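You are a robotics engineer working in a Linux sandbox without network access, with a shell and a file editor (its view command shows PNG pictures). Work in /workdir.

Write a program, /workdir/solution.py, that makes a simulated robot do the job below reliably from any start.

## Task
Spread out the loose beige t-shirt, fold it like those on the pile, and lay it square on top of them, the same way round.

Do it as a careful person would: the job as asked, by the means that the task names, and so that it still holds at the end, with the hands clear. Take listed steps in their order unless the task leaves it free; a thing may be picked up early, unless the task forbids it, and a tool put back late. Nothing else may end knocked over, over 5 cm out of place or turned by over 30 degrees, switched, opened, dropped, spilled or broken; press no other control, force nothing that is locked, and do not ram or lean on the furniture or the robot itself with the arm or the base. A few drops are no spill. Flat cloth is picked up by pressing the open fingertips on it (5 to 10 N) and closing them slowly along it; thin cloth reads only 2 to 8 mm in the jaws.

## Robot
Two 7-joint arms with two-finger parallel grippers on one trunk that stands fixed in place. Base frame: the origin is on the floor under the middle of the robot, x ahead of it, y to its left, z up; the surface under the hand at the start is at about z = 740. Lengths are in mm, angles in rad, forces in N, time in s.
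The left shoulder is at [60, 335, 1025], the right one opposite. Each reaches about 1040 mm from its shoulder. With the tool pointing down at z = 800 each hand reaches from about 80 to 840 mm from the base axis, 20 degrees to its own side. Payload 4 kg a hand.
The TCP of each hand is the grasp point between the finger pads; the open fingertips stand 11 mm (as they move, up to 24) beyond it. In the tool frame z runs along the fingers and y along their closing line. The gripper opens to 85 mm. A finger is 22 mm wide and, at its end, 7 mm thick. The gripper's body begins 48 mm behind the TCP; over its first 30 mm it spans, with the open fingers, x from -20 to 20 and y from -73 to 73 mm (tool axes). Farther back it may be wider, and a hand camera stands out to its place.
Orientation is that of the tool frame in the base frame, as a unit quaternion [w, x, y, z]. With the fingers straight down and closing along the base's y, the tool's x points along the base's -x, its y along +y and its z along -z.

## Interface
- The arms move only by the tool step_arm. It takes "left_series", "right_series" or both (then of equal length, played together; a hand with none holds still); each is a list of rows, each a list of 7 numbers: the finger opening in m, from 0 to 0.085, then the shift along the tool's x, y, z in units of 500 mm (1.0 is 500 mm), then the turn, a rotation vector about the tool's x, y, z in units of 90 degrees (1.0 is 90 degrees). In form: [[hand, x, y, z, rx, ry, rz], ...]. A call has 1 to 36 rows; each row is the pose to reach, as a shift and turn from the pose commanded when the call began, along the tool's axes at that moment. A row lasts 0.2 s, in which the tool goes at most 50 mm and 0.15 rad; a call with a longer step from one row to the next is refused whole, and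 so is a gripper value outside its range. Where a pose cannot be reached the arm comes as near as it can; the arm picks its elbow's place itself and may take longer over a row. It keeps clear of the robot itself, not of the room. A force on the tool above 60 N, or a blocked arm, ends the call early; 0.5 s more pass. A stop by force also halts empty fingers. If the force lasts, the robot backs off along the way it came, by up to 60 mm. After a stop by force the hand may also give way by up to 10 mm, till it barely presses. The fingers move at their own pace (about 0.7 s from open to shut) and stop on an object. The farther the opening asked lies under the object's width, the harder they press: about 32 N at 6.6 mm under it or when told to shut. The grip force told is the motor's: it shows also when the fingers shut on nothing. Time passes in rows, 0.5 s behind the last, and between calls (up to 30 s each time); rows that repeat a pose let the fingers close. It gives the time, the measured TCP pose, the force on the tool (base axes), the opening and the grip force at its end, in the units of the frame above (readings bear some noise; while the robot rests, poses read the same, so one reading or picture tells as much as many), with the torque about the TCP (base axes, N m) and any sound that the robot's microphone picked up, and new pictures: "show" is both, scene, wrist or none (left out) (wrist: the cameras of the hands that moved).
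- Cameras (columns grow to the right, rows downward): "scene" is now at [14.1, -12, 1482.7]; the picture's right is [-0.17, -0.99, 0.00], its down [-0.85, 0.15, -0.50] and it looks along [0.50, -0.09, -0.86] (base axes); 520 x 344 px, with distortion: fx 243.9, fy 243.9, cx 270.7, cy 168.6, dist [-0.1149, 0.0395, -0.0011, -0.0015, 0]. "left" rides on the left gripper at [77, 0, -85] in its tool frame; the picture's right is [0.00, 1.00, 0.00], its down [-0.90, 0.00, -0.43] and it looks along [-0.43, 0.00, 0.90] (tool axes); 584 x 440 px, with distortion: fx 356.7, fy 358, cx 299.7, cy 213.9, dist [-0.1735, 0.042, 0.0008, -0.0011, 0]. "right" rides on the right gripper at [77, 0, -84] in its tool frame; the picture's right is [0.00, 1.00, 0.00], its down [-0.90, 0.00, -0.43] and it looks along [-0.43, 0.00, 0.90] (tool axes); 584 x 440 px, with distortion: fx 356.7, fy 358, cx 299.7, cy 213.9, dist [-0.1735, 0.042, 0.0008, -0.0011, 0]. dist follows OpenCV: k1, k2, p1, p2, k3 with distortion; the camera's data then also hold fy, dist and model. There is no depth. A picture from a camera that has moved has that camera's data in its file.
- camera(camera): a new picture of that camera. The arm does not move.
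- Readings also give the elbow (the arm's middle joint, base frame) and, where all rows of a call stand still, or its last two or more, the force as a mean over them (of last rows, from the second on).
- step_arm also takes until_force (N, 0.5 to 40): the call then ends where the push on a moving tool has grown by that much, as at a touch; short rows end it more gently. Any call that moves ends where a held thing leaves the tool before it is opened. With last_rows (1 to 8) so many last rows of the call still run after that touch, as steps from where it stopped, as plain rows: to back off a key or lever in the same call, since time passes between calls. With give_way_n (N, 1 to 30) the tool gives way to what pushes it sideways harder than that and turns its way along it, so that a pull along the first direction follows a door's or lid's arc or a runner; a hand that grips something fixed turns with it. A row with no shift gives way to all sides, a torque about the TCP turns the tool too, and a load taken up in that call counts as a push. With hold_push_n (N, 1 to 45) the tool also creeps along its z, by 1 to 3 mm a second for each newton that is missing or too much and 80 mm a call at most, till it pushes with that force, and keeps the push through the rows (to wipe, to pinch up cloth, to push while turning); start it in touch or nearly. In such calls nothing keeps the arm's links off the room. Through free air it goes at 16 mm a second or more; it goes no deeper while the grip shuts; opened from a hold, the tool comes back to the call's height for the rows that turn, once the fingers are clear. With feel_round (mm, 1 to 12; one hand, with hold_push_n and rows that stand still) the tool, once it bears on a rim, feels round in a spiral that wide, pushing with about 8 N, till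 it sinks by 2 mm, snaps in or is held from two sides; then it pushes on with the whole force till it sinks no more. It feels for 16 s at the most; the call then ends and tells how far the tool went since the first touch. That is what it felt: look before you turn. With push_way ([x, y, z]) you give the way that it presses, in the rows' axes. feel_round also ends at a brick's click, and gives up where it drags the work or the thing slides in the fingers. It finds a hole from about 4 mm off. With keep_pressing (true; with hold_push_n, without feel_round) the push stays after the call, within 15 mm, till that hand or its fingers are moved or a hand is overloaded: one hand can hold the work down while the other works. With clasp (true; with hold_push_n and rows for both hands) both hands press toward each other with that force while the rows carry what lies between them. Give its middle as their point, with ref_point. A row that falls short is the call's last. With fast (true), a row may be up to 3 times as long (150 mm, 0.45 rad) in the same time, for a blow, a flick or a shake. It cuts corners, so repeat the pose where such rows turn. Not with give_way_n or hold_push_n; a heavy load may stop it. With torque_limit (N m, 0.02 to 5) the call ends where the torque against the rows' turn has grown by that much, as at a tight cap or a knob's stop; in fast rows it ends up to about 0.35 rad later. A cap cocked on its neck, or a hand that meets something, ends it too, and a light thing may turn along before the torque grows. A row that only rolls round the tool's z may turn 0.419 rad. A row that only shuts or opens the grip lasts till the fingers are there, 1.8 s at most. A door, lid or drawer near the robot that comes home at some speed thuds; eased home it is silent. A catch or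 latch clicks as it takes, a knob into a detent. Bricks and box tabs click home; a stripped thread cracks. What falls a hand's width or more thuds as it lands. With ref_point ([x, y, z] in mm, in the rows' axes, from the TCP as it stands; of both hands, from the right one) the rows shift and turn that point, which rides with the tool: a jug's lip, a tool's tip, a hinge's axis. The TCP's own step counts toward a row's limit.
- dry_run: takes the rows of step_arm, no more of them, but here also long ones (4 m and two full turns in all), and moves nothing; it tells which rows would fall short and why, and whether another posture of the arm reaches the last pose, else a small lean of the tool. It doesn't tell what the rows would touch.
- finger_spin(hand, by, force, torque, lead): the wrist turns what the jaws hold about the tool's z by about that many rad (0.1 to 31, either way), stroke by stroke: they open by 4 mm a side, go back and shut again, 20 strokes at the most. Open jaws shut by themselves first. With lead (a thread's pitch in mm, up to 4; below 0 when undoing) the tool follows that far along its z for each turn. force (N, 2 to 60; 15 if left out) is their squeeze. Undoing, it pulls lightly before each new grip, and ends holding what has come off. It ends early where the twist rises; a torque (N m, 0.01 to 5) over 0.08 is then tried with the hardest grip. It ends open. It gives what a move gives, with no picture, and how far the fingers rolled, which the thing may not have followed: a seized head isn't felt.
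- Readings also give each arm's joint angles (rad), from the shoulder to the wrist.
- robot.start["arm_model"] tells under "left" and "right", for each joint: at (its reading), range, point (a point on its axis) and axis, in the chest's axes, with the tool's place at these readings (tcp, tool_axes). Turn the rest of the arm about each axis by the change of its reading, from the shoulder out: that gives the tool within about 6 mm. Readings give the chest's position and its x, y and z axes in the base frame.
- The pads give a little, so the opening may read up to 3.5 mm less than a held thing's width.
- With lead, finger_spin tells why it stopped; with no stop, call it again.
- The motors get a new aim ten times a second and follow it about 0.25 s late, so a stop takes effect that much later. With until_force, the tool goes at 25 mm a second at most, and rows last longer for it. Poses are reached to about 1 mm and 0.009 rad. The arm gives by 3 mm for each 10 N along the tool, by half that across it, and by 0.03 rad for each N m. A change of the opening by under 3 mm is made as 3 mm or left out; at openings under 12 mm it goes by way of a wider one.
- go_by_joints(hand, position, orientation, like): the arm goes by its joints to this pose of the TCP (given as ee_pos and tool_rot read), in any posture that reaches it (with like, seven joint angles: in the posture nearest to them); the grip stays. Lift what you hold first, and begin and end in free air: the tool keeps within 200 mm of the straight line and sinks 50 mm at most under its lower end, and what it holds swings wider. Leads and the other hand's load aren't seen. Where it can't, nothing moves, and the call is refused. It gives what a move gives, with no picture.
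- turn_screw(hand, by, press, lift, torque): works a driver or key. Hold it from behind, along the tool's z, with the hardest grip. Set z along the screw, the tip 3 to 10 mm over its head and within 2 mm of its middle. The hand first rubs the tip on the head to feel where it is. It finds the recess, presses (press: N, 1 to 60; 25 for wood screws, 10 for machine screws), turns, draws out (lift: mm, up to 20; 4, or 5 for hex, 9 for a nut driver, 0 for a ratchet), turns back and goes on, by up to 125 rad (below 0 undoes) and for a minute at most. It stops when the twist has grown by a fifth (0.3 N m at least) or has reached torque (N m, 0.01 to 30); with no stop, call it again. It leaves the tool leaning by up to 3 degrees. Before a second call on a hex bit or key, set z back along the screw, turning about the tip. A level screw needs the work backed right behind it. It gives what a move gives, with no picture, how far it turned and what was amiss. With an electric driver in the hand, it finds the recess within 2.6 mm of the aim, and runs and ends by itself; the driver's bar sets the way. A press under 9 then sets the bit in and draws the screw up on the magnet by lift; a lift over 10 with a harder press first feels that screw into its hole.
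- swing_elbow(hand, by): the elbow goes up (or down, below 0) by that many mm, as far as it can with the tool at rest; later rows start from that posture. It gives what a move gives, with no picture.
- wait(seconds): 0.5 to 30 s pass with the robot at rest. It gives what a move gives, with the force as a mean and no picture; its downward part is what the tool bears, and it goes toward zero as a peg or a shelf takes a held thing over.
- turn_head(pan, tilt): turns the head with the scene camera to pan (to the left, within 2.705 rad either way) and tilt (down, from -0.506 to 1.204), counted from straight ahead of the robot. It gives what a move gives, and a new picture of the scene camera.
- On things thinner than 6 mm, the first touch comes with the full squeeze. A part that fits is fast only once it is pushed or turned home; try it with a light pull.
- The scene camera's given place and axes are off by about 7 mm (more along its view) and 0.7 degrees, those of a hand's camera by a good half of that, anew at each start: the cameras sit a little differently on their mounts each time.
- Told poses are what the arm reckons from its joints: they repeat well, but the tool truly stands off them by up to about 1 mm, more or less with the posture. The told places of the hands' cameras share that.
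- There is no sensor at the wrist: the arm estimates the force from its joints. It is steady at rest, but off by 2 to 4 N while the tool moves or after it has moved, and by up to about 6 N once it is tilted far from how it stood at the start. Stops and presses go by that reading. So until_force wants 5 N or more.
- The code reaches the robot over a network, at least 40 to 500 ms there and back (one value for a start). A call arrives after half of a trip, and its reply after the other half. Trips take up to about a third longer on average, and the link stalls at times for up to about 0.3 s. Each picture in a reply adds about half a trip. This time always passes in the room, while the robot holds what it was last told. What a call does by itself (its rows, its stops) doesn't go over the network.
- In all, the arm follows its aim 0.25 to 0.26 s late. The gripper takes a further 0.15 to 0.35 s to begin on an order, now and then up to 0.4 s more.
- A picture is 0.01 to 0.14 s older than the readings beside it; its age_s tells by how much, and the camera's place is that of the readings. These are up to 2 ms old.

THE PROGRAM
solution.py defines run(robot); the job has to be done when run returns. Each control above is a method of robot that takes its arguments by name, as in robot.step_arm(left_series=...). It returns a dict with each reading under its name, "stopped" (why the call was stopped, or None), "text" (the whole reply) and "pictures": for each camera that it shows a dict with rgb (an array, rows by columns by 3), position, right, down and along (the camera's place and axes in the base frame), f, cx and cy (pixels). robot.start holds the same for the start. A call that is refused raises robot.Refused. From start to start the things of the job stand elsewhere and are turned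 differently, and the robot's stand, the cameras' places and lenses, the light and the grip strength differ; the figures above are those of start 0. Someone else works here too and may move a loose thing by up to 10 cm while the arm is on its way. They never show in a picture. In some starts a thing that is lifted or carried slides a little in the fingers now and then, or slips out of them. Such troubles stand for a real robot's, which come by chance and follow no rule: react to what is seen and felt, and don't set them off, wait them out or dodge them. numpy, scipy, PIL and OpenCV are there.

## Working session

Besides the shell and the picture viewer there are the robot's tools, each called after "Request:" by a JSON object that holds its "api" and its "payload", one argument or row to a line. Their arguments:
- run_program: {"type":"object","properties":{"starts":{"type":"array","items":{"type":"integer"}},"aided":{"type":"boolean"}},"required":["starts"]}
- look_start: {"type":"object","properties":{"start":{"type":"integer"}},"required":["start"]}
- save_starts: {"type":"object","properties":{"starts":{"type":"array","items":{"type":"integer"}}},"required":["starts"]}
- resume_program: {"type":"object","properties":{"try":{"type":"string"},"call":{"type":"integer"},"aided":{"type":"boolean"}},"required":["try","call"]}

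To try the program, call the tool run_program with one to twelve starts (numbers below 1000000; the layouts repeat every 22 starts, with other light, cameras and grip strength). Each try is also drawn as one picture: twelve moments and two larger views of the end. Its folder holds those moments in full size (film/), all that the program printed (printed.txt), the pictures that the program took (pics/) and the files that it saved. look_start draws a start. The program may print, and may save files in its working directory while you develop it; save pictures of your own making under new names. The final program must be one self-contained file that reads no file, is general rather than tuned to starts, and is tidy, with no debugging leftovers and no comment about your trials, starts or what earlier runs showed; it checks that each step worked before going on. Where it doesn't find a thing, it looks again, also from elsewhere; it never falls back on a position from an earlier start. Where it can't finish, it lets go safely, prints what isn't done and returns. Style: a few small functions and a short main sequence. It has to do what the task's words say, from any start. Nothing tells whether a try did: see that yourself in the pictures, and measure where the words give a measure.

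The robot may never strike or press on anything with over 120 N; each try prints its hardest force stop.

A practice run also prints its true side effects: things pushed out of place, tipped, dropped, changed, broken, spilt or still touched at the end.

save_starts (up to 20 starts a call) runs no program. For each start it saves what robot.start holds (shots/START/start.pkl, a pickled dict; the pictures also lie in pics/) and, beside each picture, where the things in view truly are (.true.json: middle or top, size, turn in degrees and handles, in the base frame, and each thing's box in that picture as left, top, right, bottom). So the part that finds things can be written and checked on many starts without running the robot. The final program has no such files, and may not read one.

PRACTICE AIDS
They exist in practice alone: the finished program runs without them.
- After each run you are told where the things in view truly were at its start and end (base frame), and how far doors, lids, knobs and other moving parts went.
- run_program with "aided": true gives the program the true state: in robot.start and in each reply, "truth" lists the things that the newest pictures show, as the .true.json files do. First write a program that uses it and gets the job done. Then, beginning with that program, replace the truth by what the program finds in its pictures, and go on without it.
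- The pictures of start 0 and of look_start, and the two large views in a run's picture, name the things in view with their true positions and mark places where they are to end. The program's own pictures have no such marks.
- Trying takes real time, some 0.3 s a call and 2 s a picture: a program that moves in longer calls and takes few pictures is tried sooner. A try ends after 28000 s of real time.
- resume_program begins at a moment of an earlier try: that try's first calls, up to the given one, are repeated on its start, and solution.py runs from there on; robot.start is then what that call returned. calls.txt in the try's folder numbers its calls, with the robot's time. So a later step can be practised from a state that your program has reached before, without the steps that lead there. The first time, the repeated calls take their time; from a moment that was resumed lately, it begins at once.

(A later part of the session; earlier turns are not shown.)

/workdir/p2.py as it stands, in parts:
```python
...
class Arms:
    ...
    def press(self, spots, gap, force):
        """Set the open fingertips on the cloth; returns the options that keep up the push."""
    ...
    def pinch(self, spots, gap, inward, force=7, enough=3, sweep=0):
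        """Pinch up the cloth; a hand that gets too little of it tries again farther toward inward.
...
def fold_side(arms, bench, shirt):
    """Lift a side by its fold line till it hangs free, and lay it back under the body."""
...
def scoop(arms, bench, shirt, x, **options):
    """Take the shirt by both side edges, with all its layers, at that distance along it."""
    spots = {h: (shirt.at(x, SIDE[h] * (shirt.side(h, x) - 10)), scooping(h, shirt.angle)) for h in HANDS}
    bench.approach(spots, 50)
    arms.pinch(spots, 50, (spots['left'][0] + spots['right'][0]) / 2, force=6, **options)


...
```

View /workdir/pics/s.png

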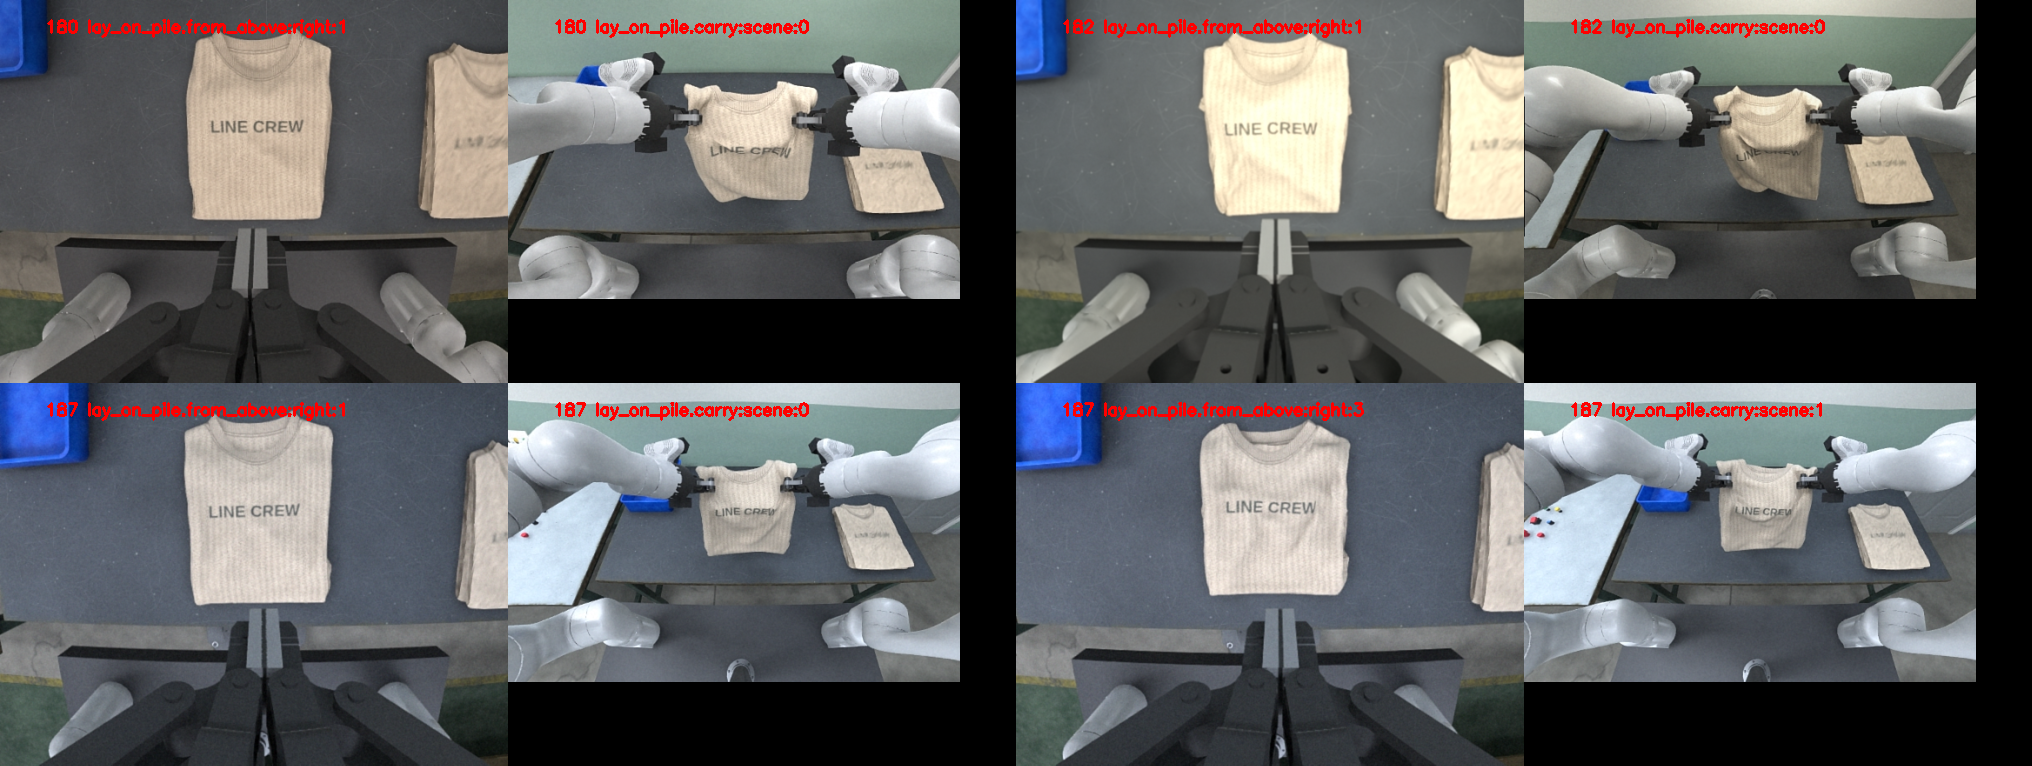

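```bash
cd /workdir && python tg.py 35 "flat:scene:1,left folded,strip,folded" -60,740,-400,400 1.9 4 180,182; grep -E "SEE" runs/035_start182/log.txt | cut -c1-100;  grep -E "fold_in_half" runs/035_start182/log.txt | sed 's/J\[[^]]*\]//g' | cut -c1-140 ; grep -E "turn_down|SEE hem" runs/035_start184/log.txt | cut -c1-230 | head -22
```

```text
SEE heaped 3.8 [653.   11.5] 0.3 {'hem': 334, 'sleeve': 170} far 898.0 top 764.0 pile [ 422.7 -490.3
SEE heaped 3.8 [815.9   2.3] -1.5 {'hem': 332, 'sleeve': 172} far 898.0 top 764.0 pile [ 422.7 -490.
SEE hem up 5.8 [825.2 -18.5] 1.4 {'hem': 331} far 898.0 top 764.0 pile [ 422.7 -490.3] [360.8 281. ]
SEE flat 6.9 [795.6 -21.1] 0.8 {'end': 612} far 898.0 top 764.0 pile [ 422.7 -490.3] [360.8 281. ] 0
SEE flat 7.9 [859.2  -5.5] 0.0 {'end': 675} far 898.0 top 764.0 pile [ 422.7 -490.3] [360.8 281. ] 0
SEE left folded 5.2 [862.9  51.1] 0.4 {'left': 101, 'end': 657} far 898.0 top 764.0 pile [ 422.7 -49
SEE strip 4.0 [869.    2.2] 0.5 {'left': 126, 'right': 135, 'end': 666} far 898.0 top 764.0 pile [ 4
SEE folded 5.4 [588.7  -1.9] 0.6 {'left': 132, 'right': 145, 'end': 339} far 898.0 top 764.0 pile [ 
[96] fold_in_half.scoop.approach.hover t=243.3 real=3 l:[534, 112, 817] F[3, 0, -2] g49.7  r:[535, -123, 816] F[2, 0, 1] g49.7  
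[97] fold_in_half.scoop.pinch.press.hover t=245.8 real=3 l:[533, 114, 780] F[1, 0, -1] g49.7  r:[535, -123, 780] F[2, 0, 3] g49.7  
[98] fold_in_half.scoop.pinch.press.grip t=247.3 real=5 l:[533, 110, 771] F[-1, 4, 8] g50.4  r:[535, -121, 776] F[1, 0, 3] g49.7  
[99] fold_in_half.scoop.pinch.shift t=248.1 real=3 l:[534, 106, 772] F[0, 6, 6] g50.4  r:[536, -116, 774] F[1, 0, 2] g49.7  
[100] fold_in_half.scoop.pinch.grip t=249.9 real=14 l:[533, 103, 770] F[-1, 5, 8] g28.9  r:[535, -114, 770] F[2, -1, 3] g27.6  
[101] fold_in_half.scoop.pinch.grip t=251.8 real=21 l:[534, 101, 766] F[0, 2, 6] g2.9  r:[535, -112, 770] F[2, -2, 7] g2.9  
[102] fold_in_half.shift t=258.9 real=129 l:[274, 108, 782] F[3, 0, -1] g2.0  r:[276, -126, 786] F[4, 0, 3] g2.3  
[103] fold_in_half.comb_out.grip t=260.3 real=18 l:[273, 108, 782] F[2, 1, -1] g30.0  r:[275, -127, 786] F[1, -1, 2] g30.4  
[104] fold_in_half.comb_out.shift t=262.6 real=18 l:[273, 168, 841] F[2, -1, -1] g30.0  r:[275, -187, 846] F[1, 1, 0] g30.4  
SEE hem up 6.3 [841.3 -26.1] 1.9 {'hem': 333} far 906.0 top 768.0 pile [ 424.2 -494.3] [364.2 278.8] 0.4
[37] turn_down_hem.approach.hover t=97.2 real=3 l:[502, 237, 814] F[0, 1, -2] g39.9 J[0.5, 0.4, -0.3, -2.0] r:[873, -79, 817] F[-9, -6, 2] g40.9 J[0.2, -0.2, 0.0, 0.3] 
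[38] turn_down_hem.pinch.press.hover t=98.8 real=5 l:[504, 235, 778] F[0, 1, -3] g39.9 J[0.4, 0.3, -0.4, -2.0] r:[876, -71, 786] F[-3, -2, 0] g40.9 J[0.2, -0.2, 0.0, 0.3] stopped in row 5 (right hand): the force on the tool passed
SEE hem up 6.2 [841.6 -25.7] 1.9 {'hem': 333} far 906.0 top 768.0 pile [ 424.2 -494.3] [364.2 278.8] 0.4
[44] turn_down_hem.approach.hover t=117.3 real=5 l:[502, 236, 815] F[2, -1, -1] g39.9 J[0.5, 0.4, -0.3, -2.0] r:[872, -79, 811] F[-10, -7, 1] g40.3 J[0.2, -0.2, 0.0, 0.3] 
[45] turn_down_hem.pinch.press.hover t=119.0 real=7 l:[502, 234, 771] F[0, 1, -2] g39.9 J[0.4, 0.3, -0.4, -1.9] r:[878, -72, 778] F[-15, -5, 8] g41.2 J[0.2, -0.2, 0.0, 0.3] 
[46] turn_down_hem.pinch.press.grip t=120.5 real=14 l:[504, 233, 764] F[-4, 4, 11] g40.3 J[0.4, 0.3, -0.4, -1.9] r:[878, -72, 778] F[-15, -5, 7] g41.2 J[0.2, -0.2, 0.0, 0.3] 
[47] turn_down_hem.pinch.grip t=126.1 real=80 l:[506, 230, 766] F[-1, 1, 10] g5.0 J[0.4, 0.3, -0.4, -2.0] r:[879, -72, 778] F[-15, -5, 6] g0.0 J[0.2, -0.2, 0.0, 0.3] 
[48] turn_down_hem.pinch.release.grip t=128.5 real=35 l:[506, 230, 766] F[-2, 1, 10] g5.0 J[0.4, 0.3, -0.4, -2.0] r:[876, -69, 774] F[-4, 0, 0] g40.9 J[0.2, -0.2, 0.0, 0.4]  right hand out of reach, approached as far as the arm ca
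[49] turn_down_hem.pinch.release.shift t=129.3 real=9 l:[506, 230, 766] F[-2, 0, 10] g5.0 J[0.4, 0.3, -0.4, -2.0] r:[875, -75, 811] F[-7, -3, -4] g40.9 J[0.2, -0.2, 0.0, 0.3] 
[50] turn_down_hem.pinch.hover t=130.1 real=9 l:[506, 230, 766] F[-2, 1, 11] g5.0 J[0.4, 0.3, -0.4, -2.0] r:[872, -73, 822] F[-1, 0, 0] g40.3 J[0.2, -0.2, 0.0, 0.3] 
[51] turn_down_hem.pinch.press.hover t=131.9 real=21 l:[506, 230, 766] F[-2, 1, 10] g5.0 J[0.4, 0.3, -0.4, -2.0] r:[868, -74, 771] F[1, -1, 2] g39.9 J[0.2, -0.2, 0.0, 0.3] 
[52] turn_down_hem.pinch.press.grip t=133.4 real=18 l:[506, 230, 766] F[-2, 0, 10] g5.0 J[0.4, 0.3, -0.4, -2.0] r:[869, -74, 768] F[-1, -2, 8] g39.9 J[0.2, -0.2, 0.0, 0.3] 
[53] turn_down_hem.pinch.grip t=139.1 real=72 l:[506, 230, 766] F[-2, 1, 10] g5.0 J[0.4, 0.3, -0.4, -2.0] r:[871, -71, 769] F[-1, 0, 10] g2.3 J[0.2, -0.2, 0.0, 0.3] 
[54] turn_down_hem.free_left_corner.shift t=142.5 real=95 l:[363, 226, 780] F[1, -1, -2] g5.0 J[0.6, 0.3, -0.5, -2.0] r:[729, -78, 849] F[1, 0, 0] g2.3 J[0.2, -0.2, -0.0, 0.2] 
[55] turn_down_hem.free_left_corner.release.grip t=144.3 real=37 l:[363, 226, 780] F[0, 0, -2] g39.6 J[0.6, 0.3, -0.5, -2.0] r:[729, -79, 849] F[1, 0, 0] g2.3 J[0.2, -0.2, -0.0, 0.2] 
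[56] turn_down_hem.free_left_corner.release.shift t=145.3 real=11 l:[363, 226, 850] F[0, 0, -2] g39.6 J[0.7, 0.5, -0.3, -2.1] r:[729, -78, 849] F[1, 0, 0] g2.3 J[0.2, -0.2, -0.0, 0.2] 
[57] turn_down_hem.free_left_corner.hover t=147.1 real=21 l:[521, 299, 941] F[0, 1, -1] g0.0 J[0.4, 0.5, -0.3, -1.9] r:[729, -79, 849] F[1, 0, 0] g2.3 J[0.2, -0.2, -0.0, 0.2] 
[58] turn_down_hem.free_left_corner.hover t=148.4 real=15 l:[493, 299, 814] F[0, 0, -2] g50.2 J[0.4, 0.4, -0.4, -1.8] r:[729, -78, 849] F[1, -1, 0] g2.3 J[0.2, -0.2, -0.0, 0.2] 
[59] turn_down_hem.free_left_corner.pinch.press.hover t=150.0 real=15 l:[492, 300, 772] F[1, 0, -2] g50.2 J[0.3, 0.4, -0.5, -1.7] r:[729, -79, 849] F[1, -1, 0] g2.3 J[0.2, -0.2, -0.0, 0.2] 
[60] turn_down_hem.free_left_corner.pinch.press.grip t=151.4 real=15 l:[493, 300, 763] F[-1, 1, 5] g50.5 J[0.3, 0.4, -0.5, -1.7] r:[729, -79, 849] F[1, -1, 0] g2.3 J[0.2, -0.2, -0.0, 0.2] 
[61] turn_down_hem.free_left_corner.pinch.grip t=157.1 real=61 l:[492, 298, 766] F[-2, -1, 6] g3.6 J[0.3, 0.4, -0.5, -1.7] r:[729, -79, 849] F[1, -1, 0] g2.3 J[0.2, -0.2, -0.0, 0.2] 
```

View /workdir/pics/s.png

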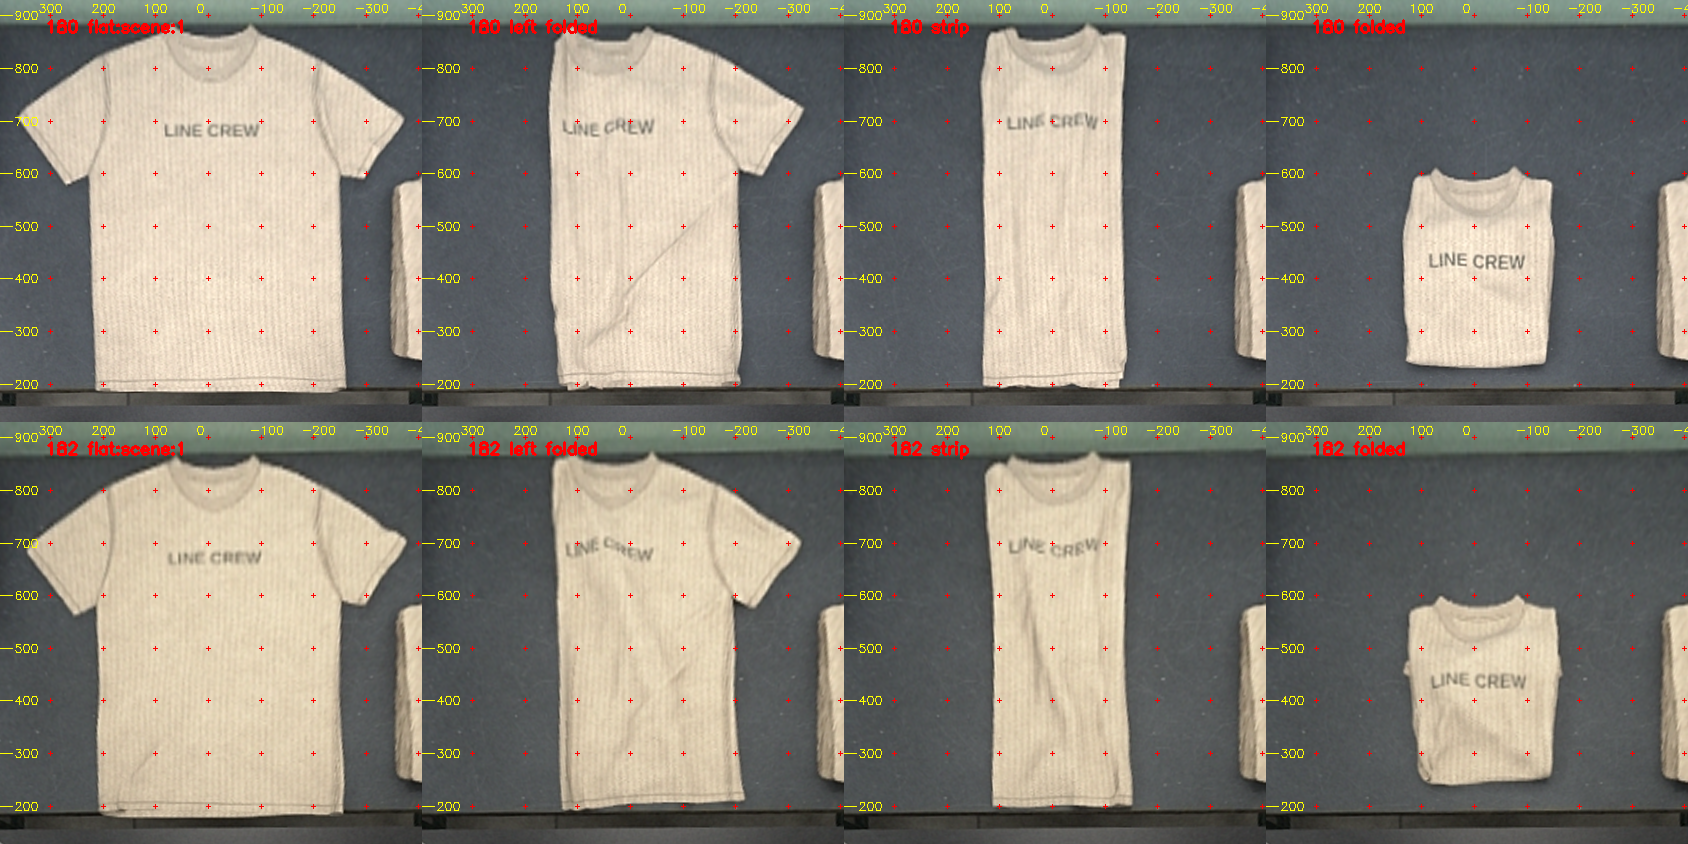

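```bash
cd /workdir && grep -E "turn_down|SEE hem|let_go" runs/035_start183/log.txt | sed 's/J\[[^]]*\]//g' | grep -v "hover\|park"| cut -c1-150; python tg.py 35 "hem up:scene:0,hem up:scene:1,hem up:scene:2" -60,740,-400,400 1.6 3 183; for r in runs/03[345]_*; do echo "${r##*start}: hem $(grep -E 'turn_down_hem.*pinch.grip|\] turn_down_hem t' $r/log.txt | grep -oE ' g[0-9]\.[0-9]+' | tr -d '\n' | tr -d g) | side $(grep -E 'fold_side.pinch.grip|fold_side.shift' $r/log.txt | grep -oE ' g(1?[0-9])\.[0-9]+' | tr -d '\n'| tr -d g) | half $(grep -E 'fold_in_half.scoop.pinch.grip|fold_in_half.shift' $r/log.txt | grep -oE ' g[0-9]\.[0-9]+' | tr -d '\n'| tr -d g)"; done
```

```text
SEE hem up 6.3 [834.7 -11.3] 2.5 {'hem': 331} far 902.0 top 768.0 pile [ 423.4 -489.8] [360.7 280.2] 0.8
[39] turn_down_hem.pinch.press.grip t=93.7 real=8 l:[495, 244, 765] F[1, 1, 4] g40.0  r:[874, -60, 769] F[-9, -4, 3] g42.3  
[40] turn_down_hem.pinch.grip t=99.3 real=69 l:[497, 242, 766] F[2, -1, 9] g3.6  r:[877, -56, 768] F[-10, -2, 5] g2.0  
[41] turn_down_hem.pinch.release.grip t=101.2 real=32 l:[497, 242, 766] F[1, -1, 9] g3.6  r:[874, -53, 767] F[-5, 0, 0] g41.1  
[42] turn_down_hem.pinch.release.shift t=102.2 real=18 l:[497, 242, 766] F[1, -1, 8] g3.6  r:[872, -58, 797] F[-8, -2, -5] g40.5  
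[45] turn_down_hem.pinch.press.grip t=106.4 real=19 l:[497, 242, 766] F[1, -1, 8] g3.6  r:[863, -56, 767] F[-4, -2, 6] g40.5  
[46] turn_down_hem.pinch.grip t=112.0 real=84 l:[497, 242, 766] F[1, -1, 8] g3.6  r:[863, -52, 768] F[-6, 1, 8] g6.5  
[47] turn_down_hem.free_left_corner.shift t=114.7 real=39 l:[355, 234, 783] F[4, -1, 0] g3.2  r:[721, -63, 848] F[-2, -2, -3] g4.8  
[48] turn_down_hem.free_left_corner.release.grip t=116.2 real=17 l:[355, 235, 783] F[2, 0, -1] g40.0  r:[721, -62, 848] F[-2, -2, -2] g4.8  
[49] turn_down_hem.free_left_corner.release.shift t=117.2 real=12 l:[355, 235, 854] F[1, 0, 0] g40.0  r:[721, -62, 848] F[-3, 0, -2] g4.8  
[53] turn_down_hem.free_left_corner.pinch.press.grip t=123.5 real=16 l:[496, 283, 764] F[2, -1, 2] g50.3  r:[721, -62, 848] F[-3, 0, -2] g4.8  
[54] turn_down_hem.free_left_corner.pinch.grip t=125.9 real=43 l:[496, 282, 766] F[-1, -2, 7] g7.1  r:[721, -62, 848] F[-3, 0, -1] g4.8  
[55] turn_down_hem t=129.2 real=47 l:[388, 213, 952] F[2, 0, 1] g6.5  r:[501, -232, 1056] F[0, 0, 1] g0.0  stopped in row 14 (right hand): the held th
[56] let_go.shift t=130.5 real=15 l:[388, 214, 825] F[1, 0, 2] g6.5  r:[500, -232, 1056] F[0, 0, 0] g0.0  
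[57] let_go.release.grip t=132.0 real=13 l:[388, 213, 825] F[0, 0, 1] g40.5  r:[500, -232, 1056] F[1, 1, -1] g40.0  
[58] let_go.release.shift t=133.1 real=11 l:[388, 213, 885] F[2, 0, 0] g40.5  r:[501, -233, 1116] F[0, 0, 0] g40.0  
SEE hem up 23.0 [825.1  -4.9] 2.4 {'hem': 380} far 902.0 top 768.0 pile [ 423.4 -489.8] [360.7 280.2] 0.8
[66] turn_down_hem.pinch.press.grip t=151.5 real=14 l:[496, 242, 764] F[1, 1, 2] g40.5  r:[682, 37, 767] F[-6, -3, 6] g40.5  
[67] turn_down_hem.pinch.grip t=156.2 real=58 l:[496, 242, 764] F[1, 1, 7] g0.0  r:[681, 39, 768] F[-4, 0, 6] g2.4  
[68] turn_down_hem.pinch.release.grip t=158.0 real=22 l:[496, 242, 764] F[2, 0, 2] g40.0  r:[681, 39, 768] F[-4, 0, 6] g2.4  
[69] turn_down_hem.pinch.release.shift t=158.9 real=11 l:[497, 241, 806] F[1, 0, 1] g40.0  r:[681, 39, 768] F[-6, 0, 6] g2.4  
[72] turn_down_hem.pinch.press.grip t=162.9 real=16 l:[498, 233, 766] F[0, 0, 10] g40.5  r:[681, 39, 768] F[-5, 1, 6] g2.4  
[73] turn_down_hem.pinch.grip t=164.5 real=18 l:[497, 231, 765] F[-1, -2, 10] g0.0  r:[681, 39, 768] F[-5, 1, 6] g2.4  
[74] turn_down_hem.pinch.release.grip t=166.4 real=29 l:[496, 231, 764] F[1, 0, 2] g40.0  r:[681, 39, 768] F[-5, 1, 6] g2.4  
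[75] turn_down_hem.pinch.release.shift t=167.4 real=21 l:[497, 233, 807] F[2, -1, 1] g40.0  r:[681, 39, 768] F[-5, 0, 5] g2.4  
[78] turn_down_hem.pinch.press.grip t=171.4 real=26 l:[502, 224, 764] F[0, 1, 10] g40.5  r:[681, 39, 768] F[-5, 0, 4] g2.4  
[79] turn_down_hem.pinch.grip t=172.9 real=30 l:[502, 221, 766] F[-2, -2, 12] g1.5  r:[681, 39, 768] F[-4, 0, 4] g2.4  
[80] turn_down_hem.free_left_corner.shift t=175.6 real=106 l:[376, 160, 782] F[3, 1, 0] g1.2  r:[556, -27, 854] F[-2, 0, -2] g2.4  
[81] turn_down_hem.free_left_corner.release.grip t=177.1 real=36 l:[376, 160, 781] F[2, 1, 0] g40.0  r:[556, -27, 854] F[-1, -1, -2] g2.4  
[82] turn_down_hem.free_left_corner.release.shift t=178.1 real=17 l:[376, 160, 851] F[1, 0, 0] g40.5  r:[556, -27, 854] F[-1, 0, -1] g2.4  
[84] let_go.shift t=181.5 real=18 l:[237, 228, 940] F[1, -1, 0] g0.0  r:[556, -26, 825] F[-3, -1, -1] g2.4  
[85] let_go.release.grip t=183.0 real=23 l:[237, 228, 940] F[1, -1, 0] g40.0  r:[556, -26, 825] F[-2, 0, -1] g40.5  
[86] let_go.release.shift t=184.1 real=2 l:[237, 227, 1000] F[1, 0, 1] g40.0  r:[556, -27, 885] F[-1, 0, -1] g40.5  
SEE hem up 25.9 [712.1  43.1] 22.9 {'hem': 336} far 902.0 top 768.0 pile [ 423.4 -489.8] [360.7 280.2] 0.8
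132: hem  2.8 3.5 4.0 3.5 4.0 3.2 | side  3.5 4.0 3.5 4.0 3.5 3.5 3.5 3.5 | half  3.5 3.5 3.5 3.5
133: hem  5.6 3.6 4.4 3.6 4.0 3.6 | side  8.0 3.6 3.6 4.0 4.4 3.6 4.0 3.6 | half  3.6 3.6 3.6 3.2
134: hem  4.3 4.3 4.7 3.5 4.7 3.5 | side  4.7 5.1 5.1 4.7 3.5 4.7 3.9 4.7 | half  3.9 4.3 3.9 4.3
135: hem  3.2 3.6 5.6 3.2 5.2 2.8 | side  4.1 3.2 4.1 3.2 4.1 3.6 4.1 3.6 | half  2.4 3.6 3.6 2.4 3.6 3.6 2.4 3.6 2.4 3.6
136: hem  2.7 4.4 3.1 4.0 3.1 4.0 | side  3.6 4.0 3.6 4.0 4.4 4.0 4.4 4.0 | half  3.6 3.6 3.1 3.6
137: hem  3.1 3.7 3.7 3.7 3.7 3.1 | side  4.1 5.1 4.1 5.1 4.1 5.4 3.7 4.1 | half  3.7 3.7 3.7 3.7
138: hem  4.0 4.0 4.4 4.0 4.4 3.6 | side  4.4 4.0 4.4 4.0 3.6 4.0 3.6 4.0 | half  3.2 4.4 3.2 4.0
139: hem  3.9 3.6 4.4 3.6 4.4 3.6 | side  3.9 4.4 3.9 4.4 3.9 3.6 4.4 3.6 | half  3.6 7.3 3.6 3.6
140: hem  4.0 4.8 4.8 2.0 4.4 2.0 | side  4.0 3.6 4.0 3.6 5.2 4.0 5.2 4.0 | half  3.6 4.0 3.6 4.0
141: hem  4.4 4.8 5.2 4.0 4.8 2.4 | side  6.4 4.4 6.8 4.4 4.4 4.4 4.4 4.0 | half  4.0 4.4 3.6 4.0
142: hem  2.9 3.6 3.9 3.1 3.9 3.1 | side  3.9 3.1 3.9 3.1 3.9 3.6 3.6 3.6 | half  3.6 3.6 3.1 3.1
143: hem  3.7 3.1 3.1 2.7 3.1 2.7 | side  3.7 3.1 3.7 3.1 3.1 4.1 3.1 4.1 | half  3.7 2.7 3.7 3.7 3.7 3.1 3.1
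144: hem  3.1 4.0 5.2 4.0 4.8 3.6 | side  4.0 2.7 4.0 4.0 6.3 4.0 6.3 3.6 3.6 3.6 3.6 | half  3.6 4.0 3.6 3.6
145: hem  3.6 3.6 4.0 3.6 4.0 3.1 | side  4.0 5.7 3.6 3.6 4.4 4.4 4.0 4.4 | half  2.7 4.0 2.7 4.0
146: hem  5.2 4.8 3.6 4.0 3.6 4.0 | side  4.4 4.4 4.4 4.4 4.8 7.2 4.8 4.0 | half  4.4 3.6 4.0 3.6
147: hem  4.1 3.5 5.1 3.5 4.3 3.2 | side  4.1 4.3 4.1 4.1 4.3 3.5 4.1 3.5 | half  4.1 3.5 4.1 3.5
148: hem  3.7 3.7 3.9 3.7 3.7 3.7 | side  6.9 5.3 3.9 3.2 6.4 3.7 3.9 3.7 | half  3.2 3.7 3.2 3.2
149: hem  3.5 4.0 4.8 3.5 4.5 3.2 | side  4.5 4.0 3.5 4.0 3.5 4.0 3.5 3.5 | half  3.5 5.2 3.5 4.5
150: hem  3.6 4.0 4.0 4.0 4.0 3.6 | side  3.6 7.2 3.6 3.2 6.8 4.0 6.8 3.6 | half  3.6 4.0 3.6 4.0
151: hem  3.6 4.1 3.6 4.1 2.7 3.6 | side  4.4 4.4 4.4 4.8 6.8 4.1 6.8 4.1 | half  4.4 4.1 4.1 3.6
152: hem  3.3 3.6 3.6 3.6 3.6 3.6 | side  3.6 4.0 3.6 4.0 3.3 4.3 3.3 4.3 | half  3.6 2.0 3.3 2.0
153: hem  3.6 5.2 5.2 2.0 3.2 2.0 | side  4.1 4.3 4.1 4.3 4.1 4.1 4.1 4.1 | half  3.6 3.6 3.6 3.6
154: hem  3.5 5.1 4.3 4.7 4.3 3.9 | side  5.5 4.7 4.3 4.7 5.1 3.9 5.1 3.9 | half  4.7 3.9 4.3 3.5
165: hem  6.5 1.4 6.1 5.0 3.2 2.9 3.2 2.9 | side  4.3 3.6 4.3 3.6 4.7 3.6 4.7 3.6 | half  6.5 4.3 4.7 3.6
176: hem  3.7 3.7 2.8 3.7 4.0 3.7 4.0 3.1 | side  4.3 3.7 4.3 3.7 4.7 4.0 3.7 4.0 | half  3.7 4.0 3.7 3.7
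177: hem  4.1 4.3 4.1 4.3 4.1 3.6 | side  4.3 4.1 4.3 4.1 4.8 3.6 4.8 3.6 | half  3.6 3.6 3.6 3.6
178: hem  3.4 4.2 4.6 3.4 4.2 3.4 | side  6.1 4.2 6.1 4.2 3.4 4.2 3.0 4.2 | half  3.4 4.2 3.4 4.2
179: hem  5.4 4.4 4.1 4.4 4.1 4.1 | side  5.1 7.1 5.1 6.8 4.1 4.1 4.4 4.1 | half  2.4 3.7 2.4 3.7
180: hem  2.9 3.2 4.8 3.2 4.5 3.2 | side  6.1 5.1 4.5 5.1 3.5 3.5 4.0 3.5 | half  4.0 3.5 4.0 3.5
181: hem  2.0 4.0 2.9 4.0 3.6 4.0 3.6 3.6 | side  4.8 4.4 4.8 4.8 4.4 4.0 4.0 4.0 | half  3.6 4.0 3.6 3.6
182: hem  3.6 2.9 4.8 2.3 4.8 2.3 | side  6.0 3.6 4.4 3.6 4.8 3.6 4.8 3.6 | half  2.9 2.9 2.0 2.3
183: hem  3.6 2.0 3.6 6.5 7.1 4.8 6.5 0.0 0.0 2.4 0.0 2.4 1.5 2.4 | side  | half 
184: hem  5.0 0.0 5.0 2.3 3.6 2.3 3.6 2.3 | side  3.6 4.3 3.6 4.3 6.3 5.0 6.3 5.3 | half  3.6 3.6 3.6 3.6
185: hem  4.8 3.2 4.0 3.2 4.0 2.8 | side  3.6 4.4 3.2 4.4 4.8 3.6 5.2 4.0 | half  3.6 3.6 3.6 3.6
186: hem  3.5 3.5 5.1 3.2 4.8 3.2 | side  5.1 3.5 5.1 3.5 4.5 4.0 4.5 4.0 | half  3.5 3.5 3.5 3.2
187: hem  3.1 3.6 3.1 3.6 3.1 3.1 | side  4.1 4.3 4.1 4.8 4.1 3.6 4.1 3.6 | half  3.6 5.5 3.6 3.6
```

View /workdir/pics/s.png

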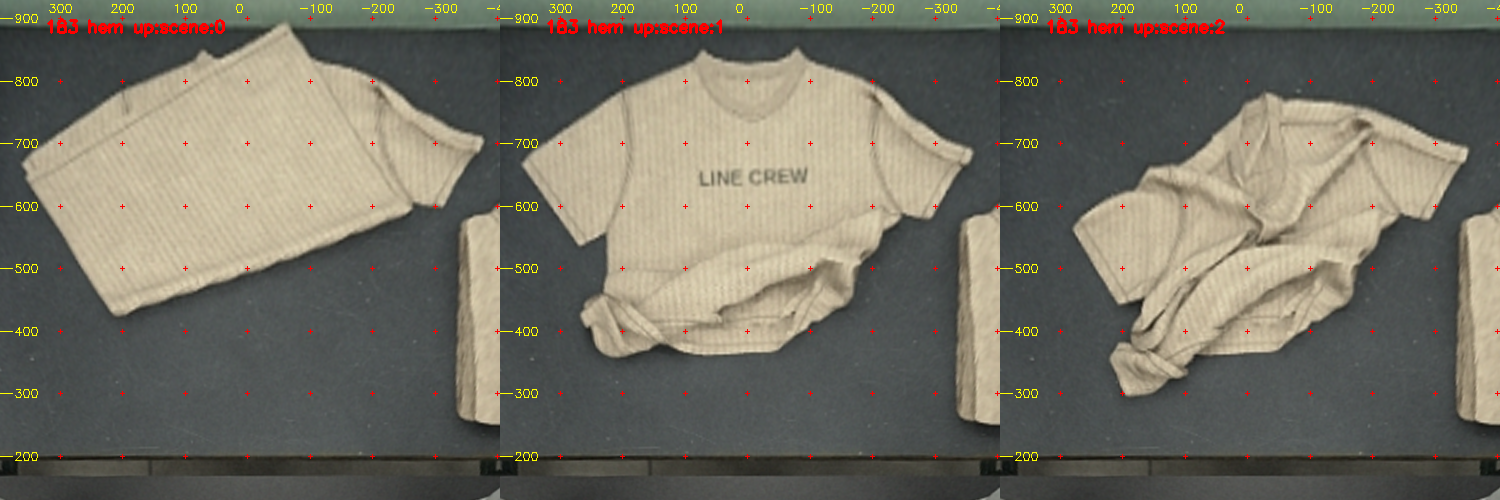

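```bash
cd /workdir && python - <<'E'
import re,glob
import numpy as np
for r in sorted(glob.glob('runs/03[345]_*')):
    L=open(r+'/log.txt').read().split('\n'); o=[]
    for i,l in enumerate(L):
        if '] fold_side.shift' in l and 'press.hover' in L[i-4]:
            def g(l):
                a=np.array([list(map(float,v)) for v in re.findall(r'[lr]:\[(-?\d+), (-?\d+), (-?\d+)\] F\[(-?\d+), (-?\d+), (-?\d+)\] g([\d.]+)',l)]); return a[np.argsort(a[:,0])]
            S=np.array([g(L[i-k]) for k in (4,3,2,1)])
            o.append(' '.join(f"z{S[1:,j,2].astype(int)-700} F{(S[1:,j,5]-S[0,j,5]).astype(int)} {S[3,j,6]}" for j in (0,)))
    print(r[-3:],' | '.join(o))
E
python tg.py 34 "left folded,right folded" -30,740,-400,400 2.5 6; cp pics/s.png pics/a.png; python tg.py 35 "left folded,right folded" -30,740,-400,400 2.5 6; python -c "
import cv2,numpy as np
cv2.imwrite('pics/s.png',np.vstack([cv2.imread('pics/a.png'),cv2.imread('pics/s.png')]))"
```

```text
132 z[60 66 66] F[2 8 9] 4.0 | z[60 66 66] F[2 9 8] 3.5
133 z[60 66 67] F[2 7 7] 8.0 | z[62 66 67] F[1 7 6] 3.6
134 z[61 66 66] F[0 7 7] 5.1 | z[60 66 66] F[-1  7  6] 3.5
135 z[63 66 66] F[1 7 5] 3.2 | z[64 66 66] F[-2  3  5] 4.1
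136 z[59 66 66] F[ 7 10 10] 4.0 | z[64 66 66] F[0 6 8] 4.4
137 z[61 66 66] F[2 7 6] 5.1 | z[60 66 66] F[4 8 8] 4.1
138 z[63 66 67] F[2 8 7] 4.0 | z[61 66 66] F[1 9 9] 3.6
139 z[61 66 67] F[1 7 5] 4.4 | z[60 66 67] F[4 8 8] 3.9
140 z[60 65 66] F[1 8 8] 3.6 | z[60 66 66] F[3 8 8] 5.2
141 z[62 66 66] F[0 8 8] 6.4 | z[62 66 67] F[2 8 8] 4.4
142 z[60 65 66] F[5 9 9] 3.1 | z[60 66 66] F[4 8 8] 3.9
143 z[60 66 67] F[ 4  7 10] 3.1 | z[64 66 66] F[-1  7  9] 3.1
144 z[62 66 66] F[0 8 9] 6.3 | z[63 66 66] F[0 8 7] 3.6
145 z[60 66 66] F[2 7 8] 5.7 | z[61 66 67] F[-1  7  5] 4.4
146 z[62 66 67] F[0 6 5] 4.4 | z[60 66 66] F[0 6 6] 4.8
147 z[60 66 66] F[ 4 10  8] 4.1 | z[61 66 67] F[2 7 7] 3.5
148 z[60 66 66] F[4 7 9] 5.3 | z[61 66 66] F[-1  5  5] 6.4
149 z[63 66 66] F[0 8 7] 4.0 | z[62 66 67] F[1 6 7] 3.5
150 z[60 64 65] F[0 8 7] 7.2 | z[64 66 67] F[1 7 6] 6.8
151 z[61 66 66] F[1 8 7] 4.4 | z[61 66 66] F[0 7 6] 6.8
152 z[60 66 66] F[2 6 7] 4.0 | z[65 66 66] F[0 6 6] 3.3
153 z[60 66 67] F[2 7 6] 4.3 | z[61 66 67] F[1 7 7] 4.1
154 z[60 66 67] F[ 4 10 10] 4.7 | z[62 66 67] F[0 6 5] 5.1
165 z[59 66 66] F[5 9 8] 3.6 | z[61 66 66] F[-1  7  7] 4.7
176 z[60 66 66] F[2 8 7] 3.7 | z[60 66 66] F[2 6 8] 4.7
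177 z[60 66 66] F[1 7 8] 4.3 | z[62 66 67] F[2 8 6] 3.6
178 z[64 66 67] F[0 6 5] 4.2 | z[61 66 66] F[0 8 7] 3.4
179 z[65 67 68] F[1 6 7] 7.1 | z[60 66 66] F[4 9 8] 4.1
180 z[59 65 66] F[1 8 7] 5.1 | z[62 66 66] F[1 7 8] 3.5
181 z[62 66 66] F[2 7 8] 4.4 | z[64 66 66] F[-1  7  6] 4.4
182 z[64 66 66] F[0 6 5] 3.6 | z[61 66 67] F[2 7 7] 4.8
183 
184 z[62 67 67] F[-1  7  7] 4.3 | z[60 66 66] F[1 7 6] 6.3
185 z[60 66 66] F[3 6 8] 3.6 | z[61 66 67] F[2 6 8] 3.6
186 z[60 66 66] F[1 8 9] 3.5 | z[61 66 66] F[1 8 6] 4.5
187 z[64 66 67] F[0 6 6] 4.3 | z[60 65 66] F[0 8 8] 4.1
```

View /workdir/pics/s.png

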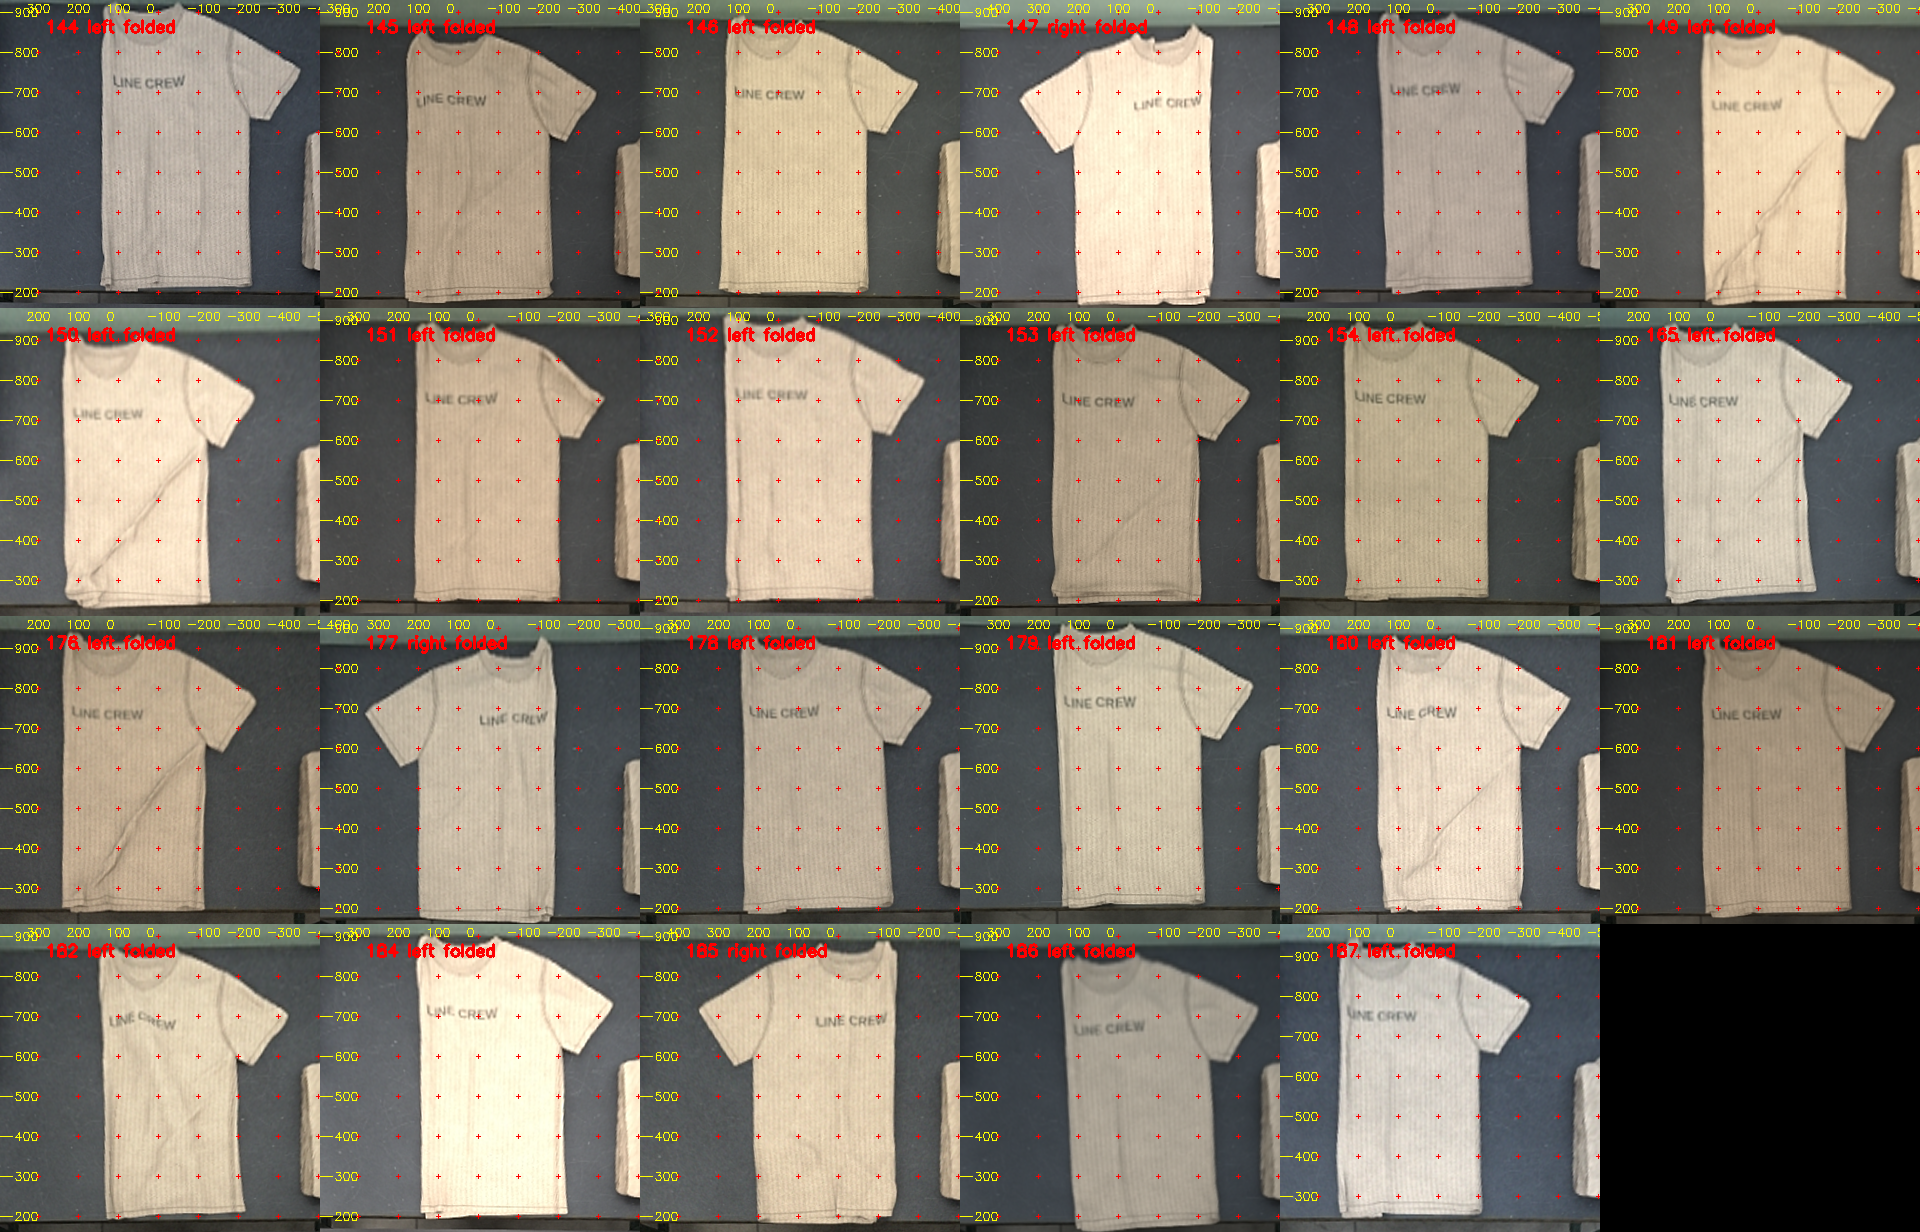

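```bash
cd /workdir && python - <<'E'
import re,glob
import numpy as np
def g(l): return np.array([list(map(float,v)) for v in re.findall(r'[lr]:\[(-?\d+), (-?\d+), (-?\d+)\] F\[(-?\d+), (-?\d+), (-?\d+)\] g([\d.]+)',l)])
for tag in('lay_on_pile','fold_in_half'):
  R=[]
  for r in sorted(glob.glob('runs/03[345]_*')):
    L=open(r+'/log.txt').read().split('\n')
    for i,l in enumerate(L):
        if f'] {tag}.scoop.pinch.press.hover' in l:
            S=np.array([g(L[i+k]) for k in range(5)])
            for j in(0,1): R.append((S[4,j,6],r[-3:]+'lr'[j],S[1:,j,2].astype(int)-700,(S[1:,j,5]-S[0,j,5]).astype(int)))
            break
  R.sort(key=lambda x:x[0]); print(tag)
  for x in R[:10]: print(*x)
  print('rest mean',np.mean([x[2] for x in R[10:]],0).round(1),np.mean([x[3] for x in R[10:]],0).round(1),'sd',np.std([x[2] for x in R[10:]],0).round(1))
E
```

```text
lay_on_pile
4.4 182l [71 72 70 66] [8 1 7 7]
4.7 142r [71 71 67 67] [ 7 -1  7  8]
6.0 135l [71 71 68 65] [4 1 6 8]
6.0 182r [75 75 69 70] [0 0 4 6]
6.1 143r [72 73 71 66] [ 6 -1  6  7]
6.1 180l [72 72 69 67] [7 2 7 6]
6.3 152r [72 71 69 67] [0 0 4 6]
7.4 134l [71 72 70 68] [ 8 -1  6 10]
7.5 139r [72 72 69 71] [1 4 7 8]
7.5 181r [76 77 70 70] [2 0 5 7]
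rest mean [72.6 72.4 69.2 70. ] [2.8 0.3 5.7 8.1] sd [1.5 1.2 0.5 0.9]
fold_in_half
2.0 152r [74 72 70 64] [-1 -3  5  7]
2.4 135l [71 71 68 65] [-2  4  6  5]
2.4 179l [72 72 69 64] [6 6 8 8]
2.7 143r [72 72 71 66] [5 3 6 6]
2.7 145l [72 72 70 70] [0 3 4 4]
2.9 182l [71 72 70 66] [9 7 9 7]
2.9 182r [76 74 70 70] [ 0 -1  0  4]
3.2 138l [72 71 69 69] [4 5 7 5]
3.2 148l [71 71 69 64] [4 5 6 7]
3.4 178l [72 72 70 68] [4 7 5 6]
rest mean [72.4 72.1 69.4 67.4] [2.8 3.2 5.4 6.3] sd [1.2 0.9 0.7 1.5]
```

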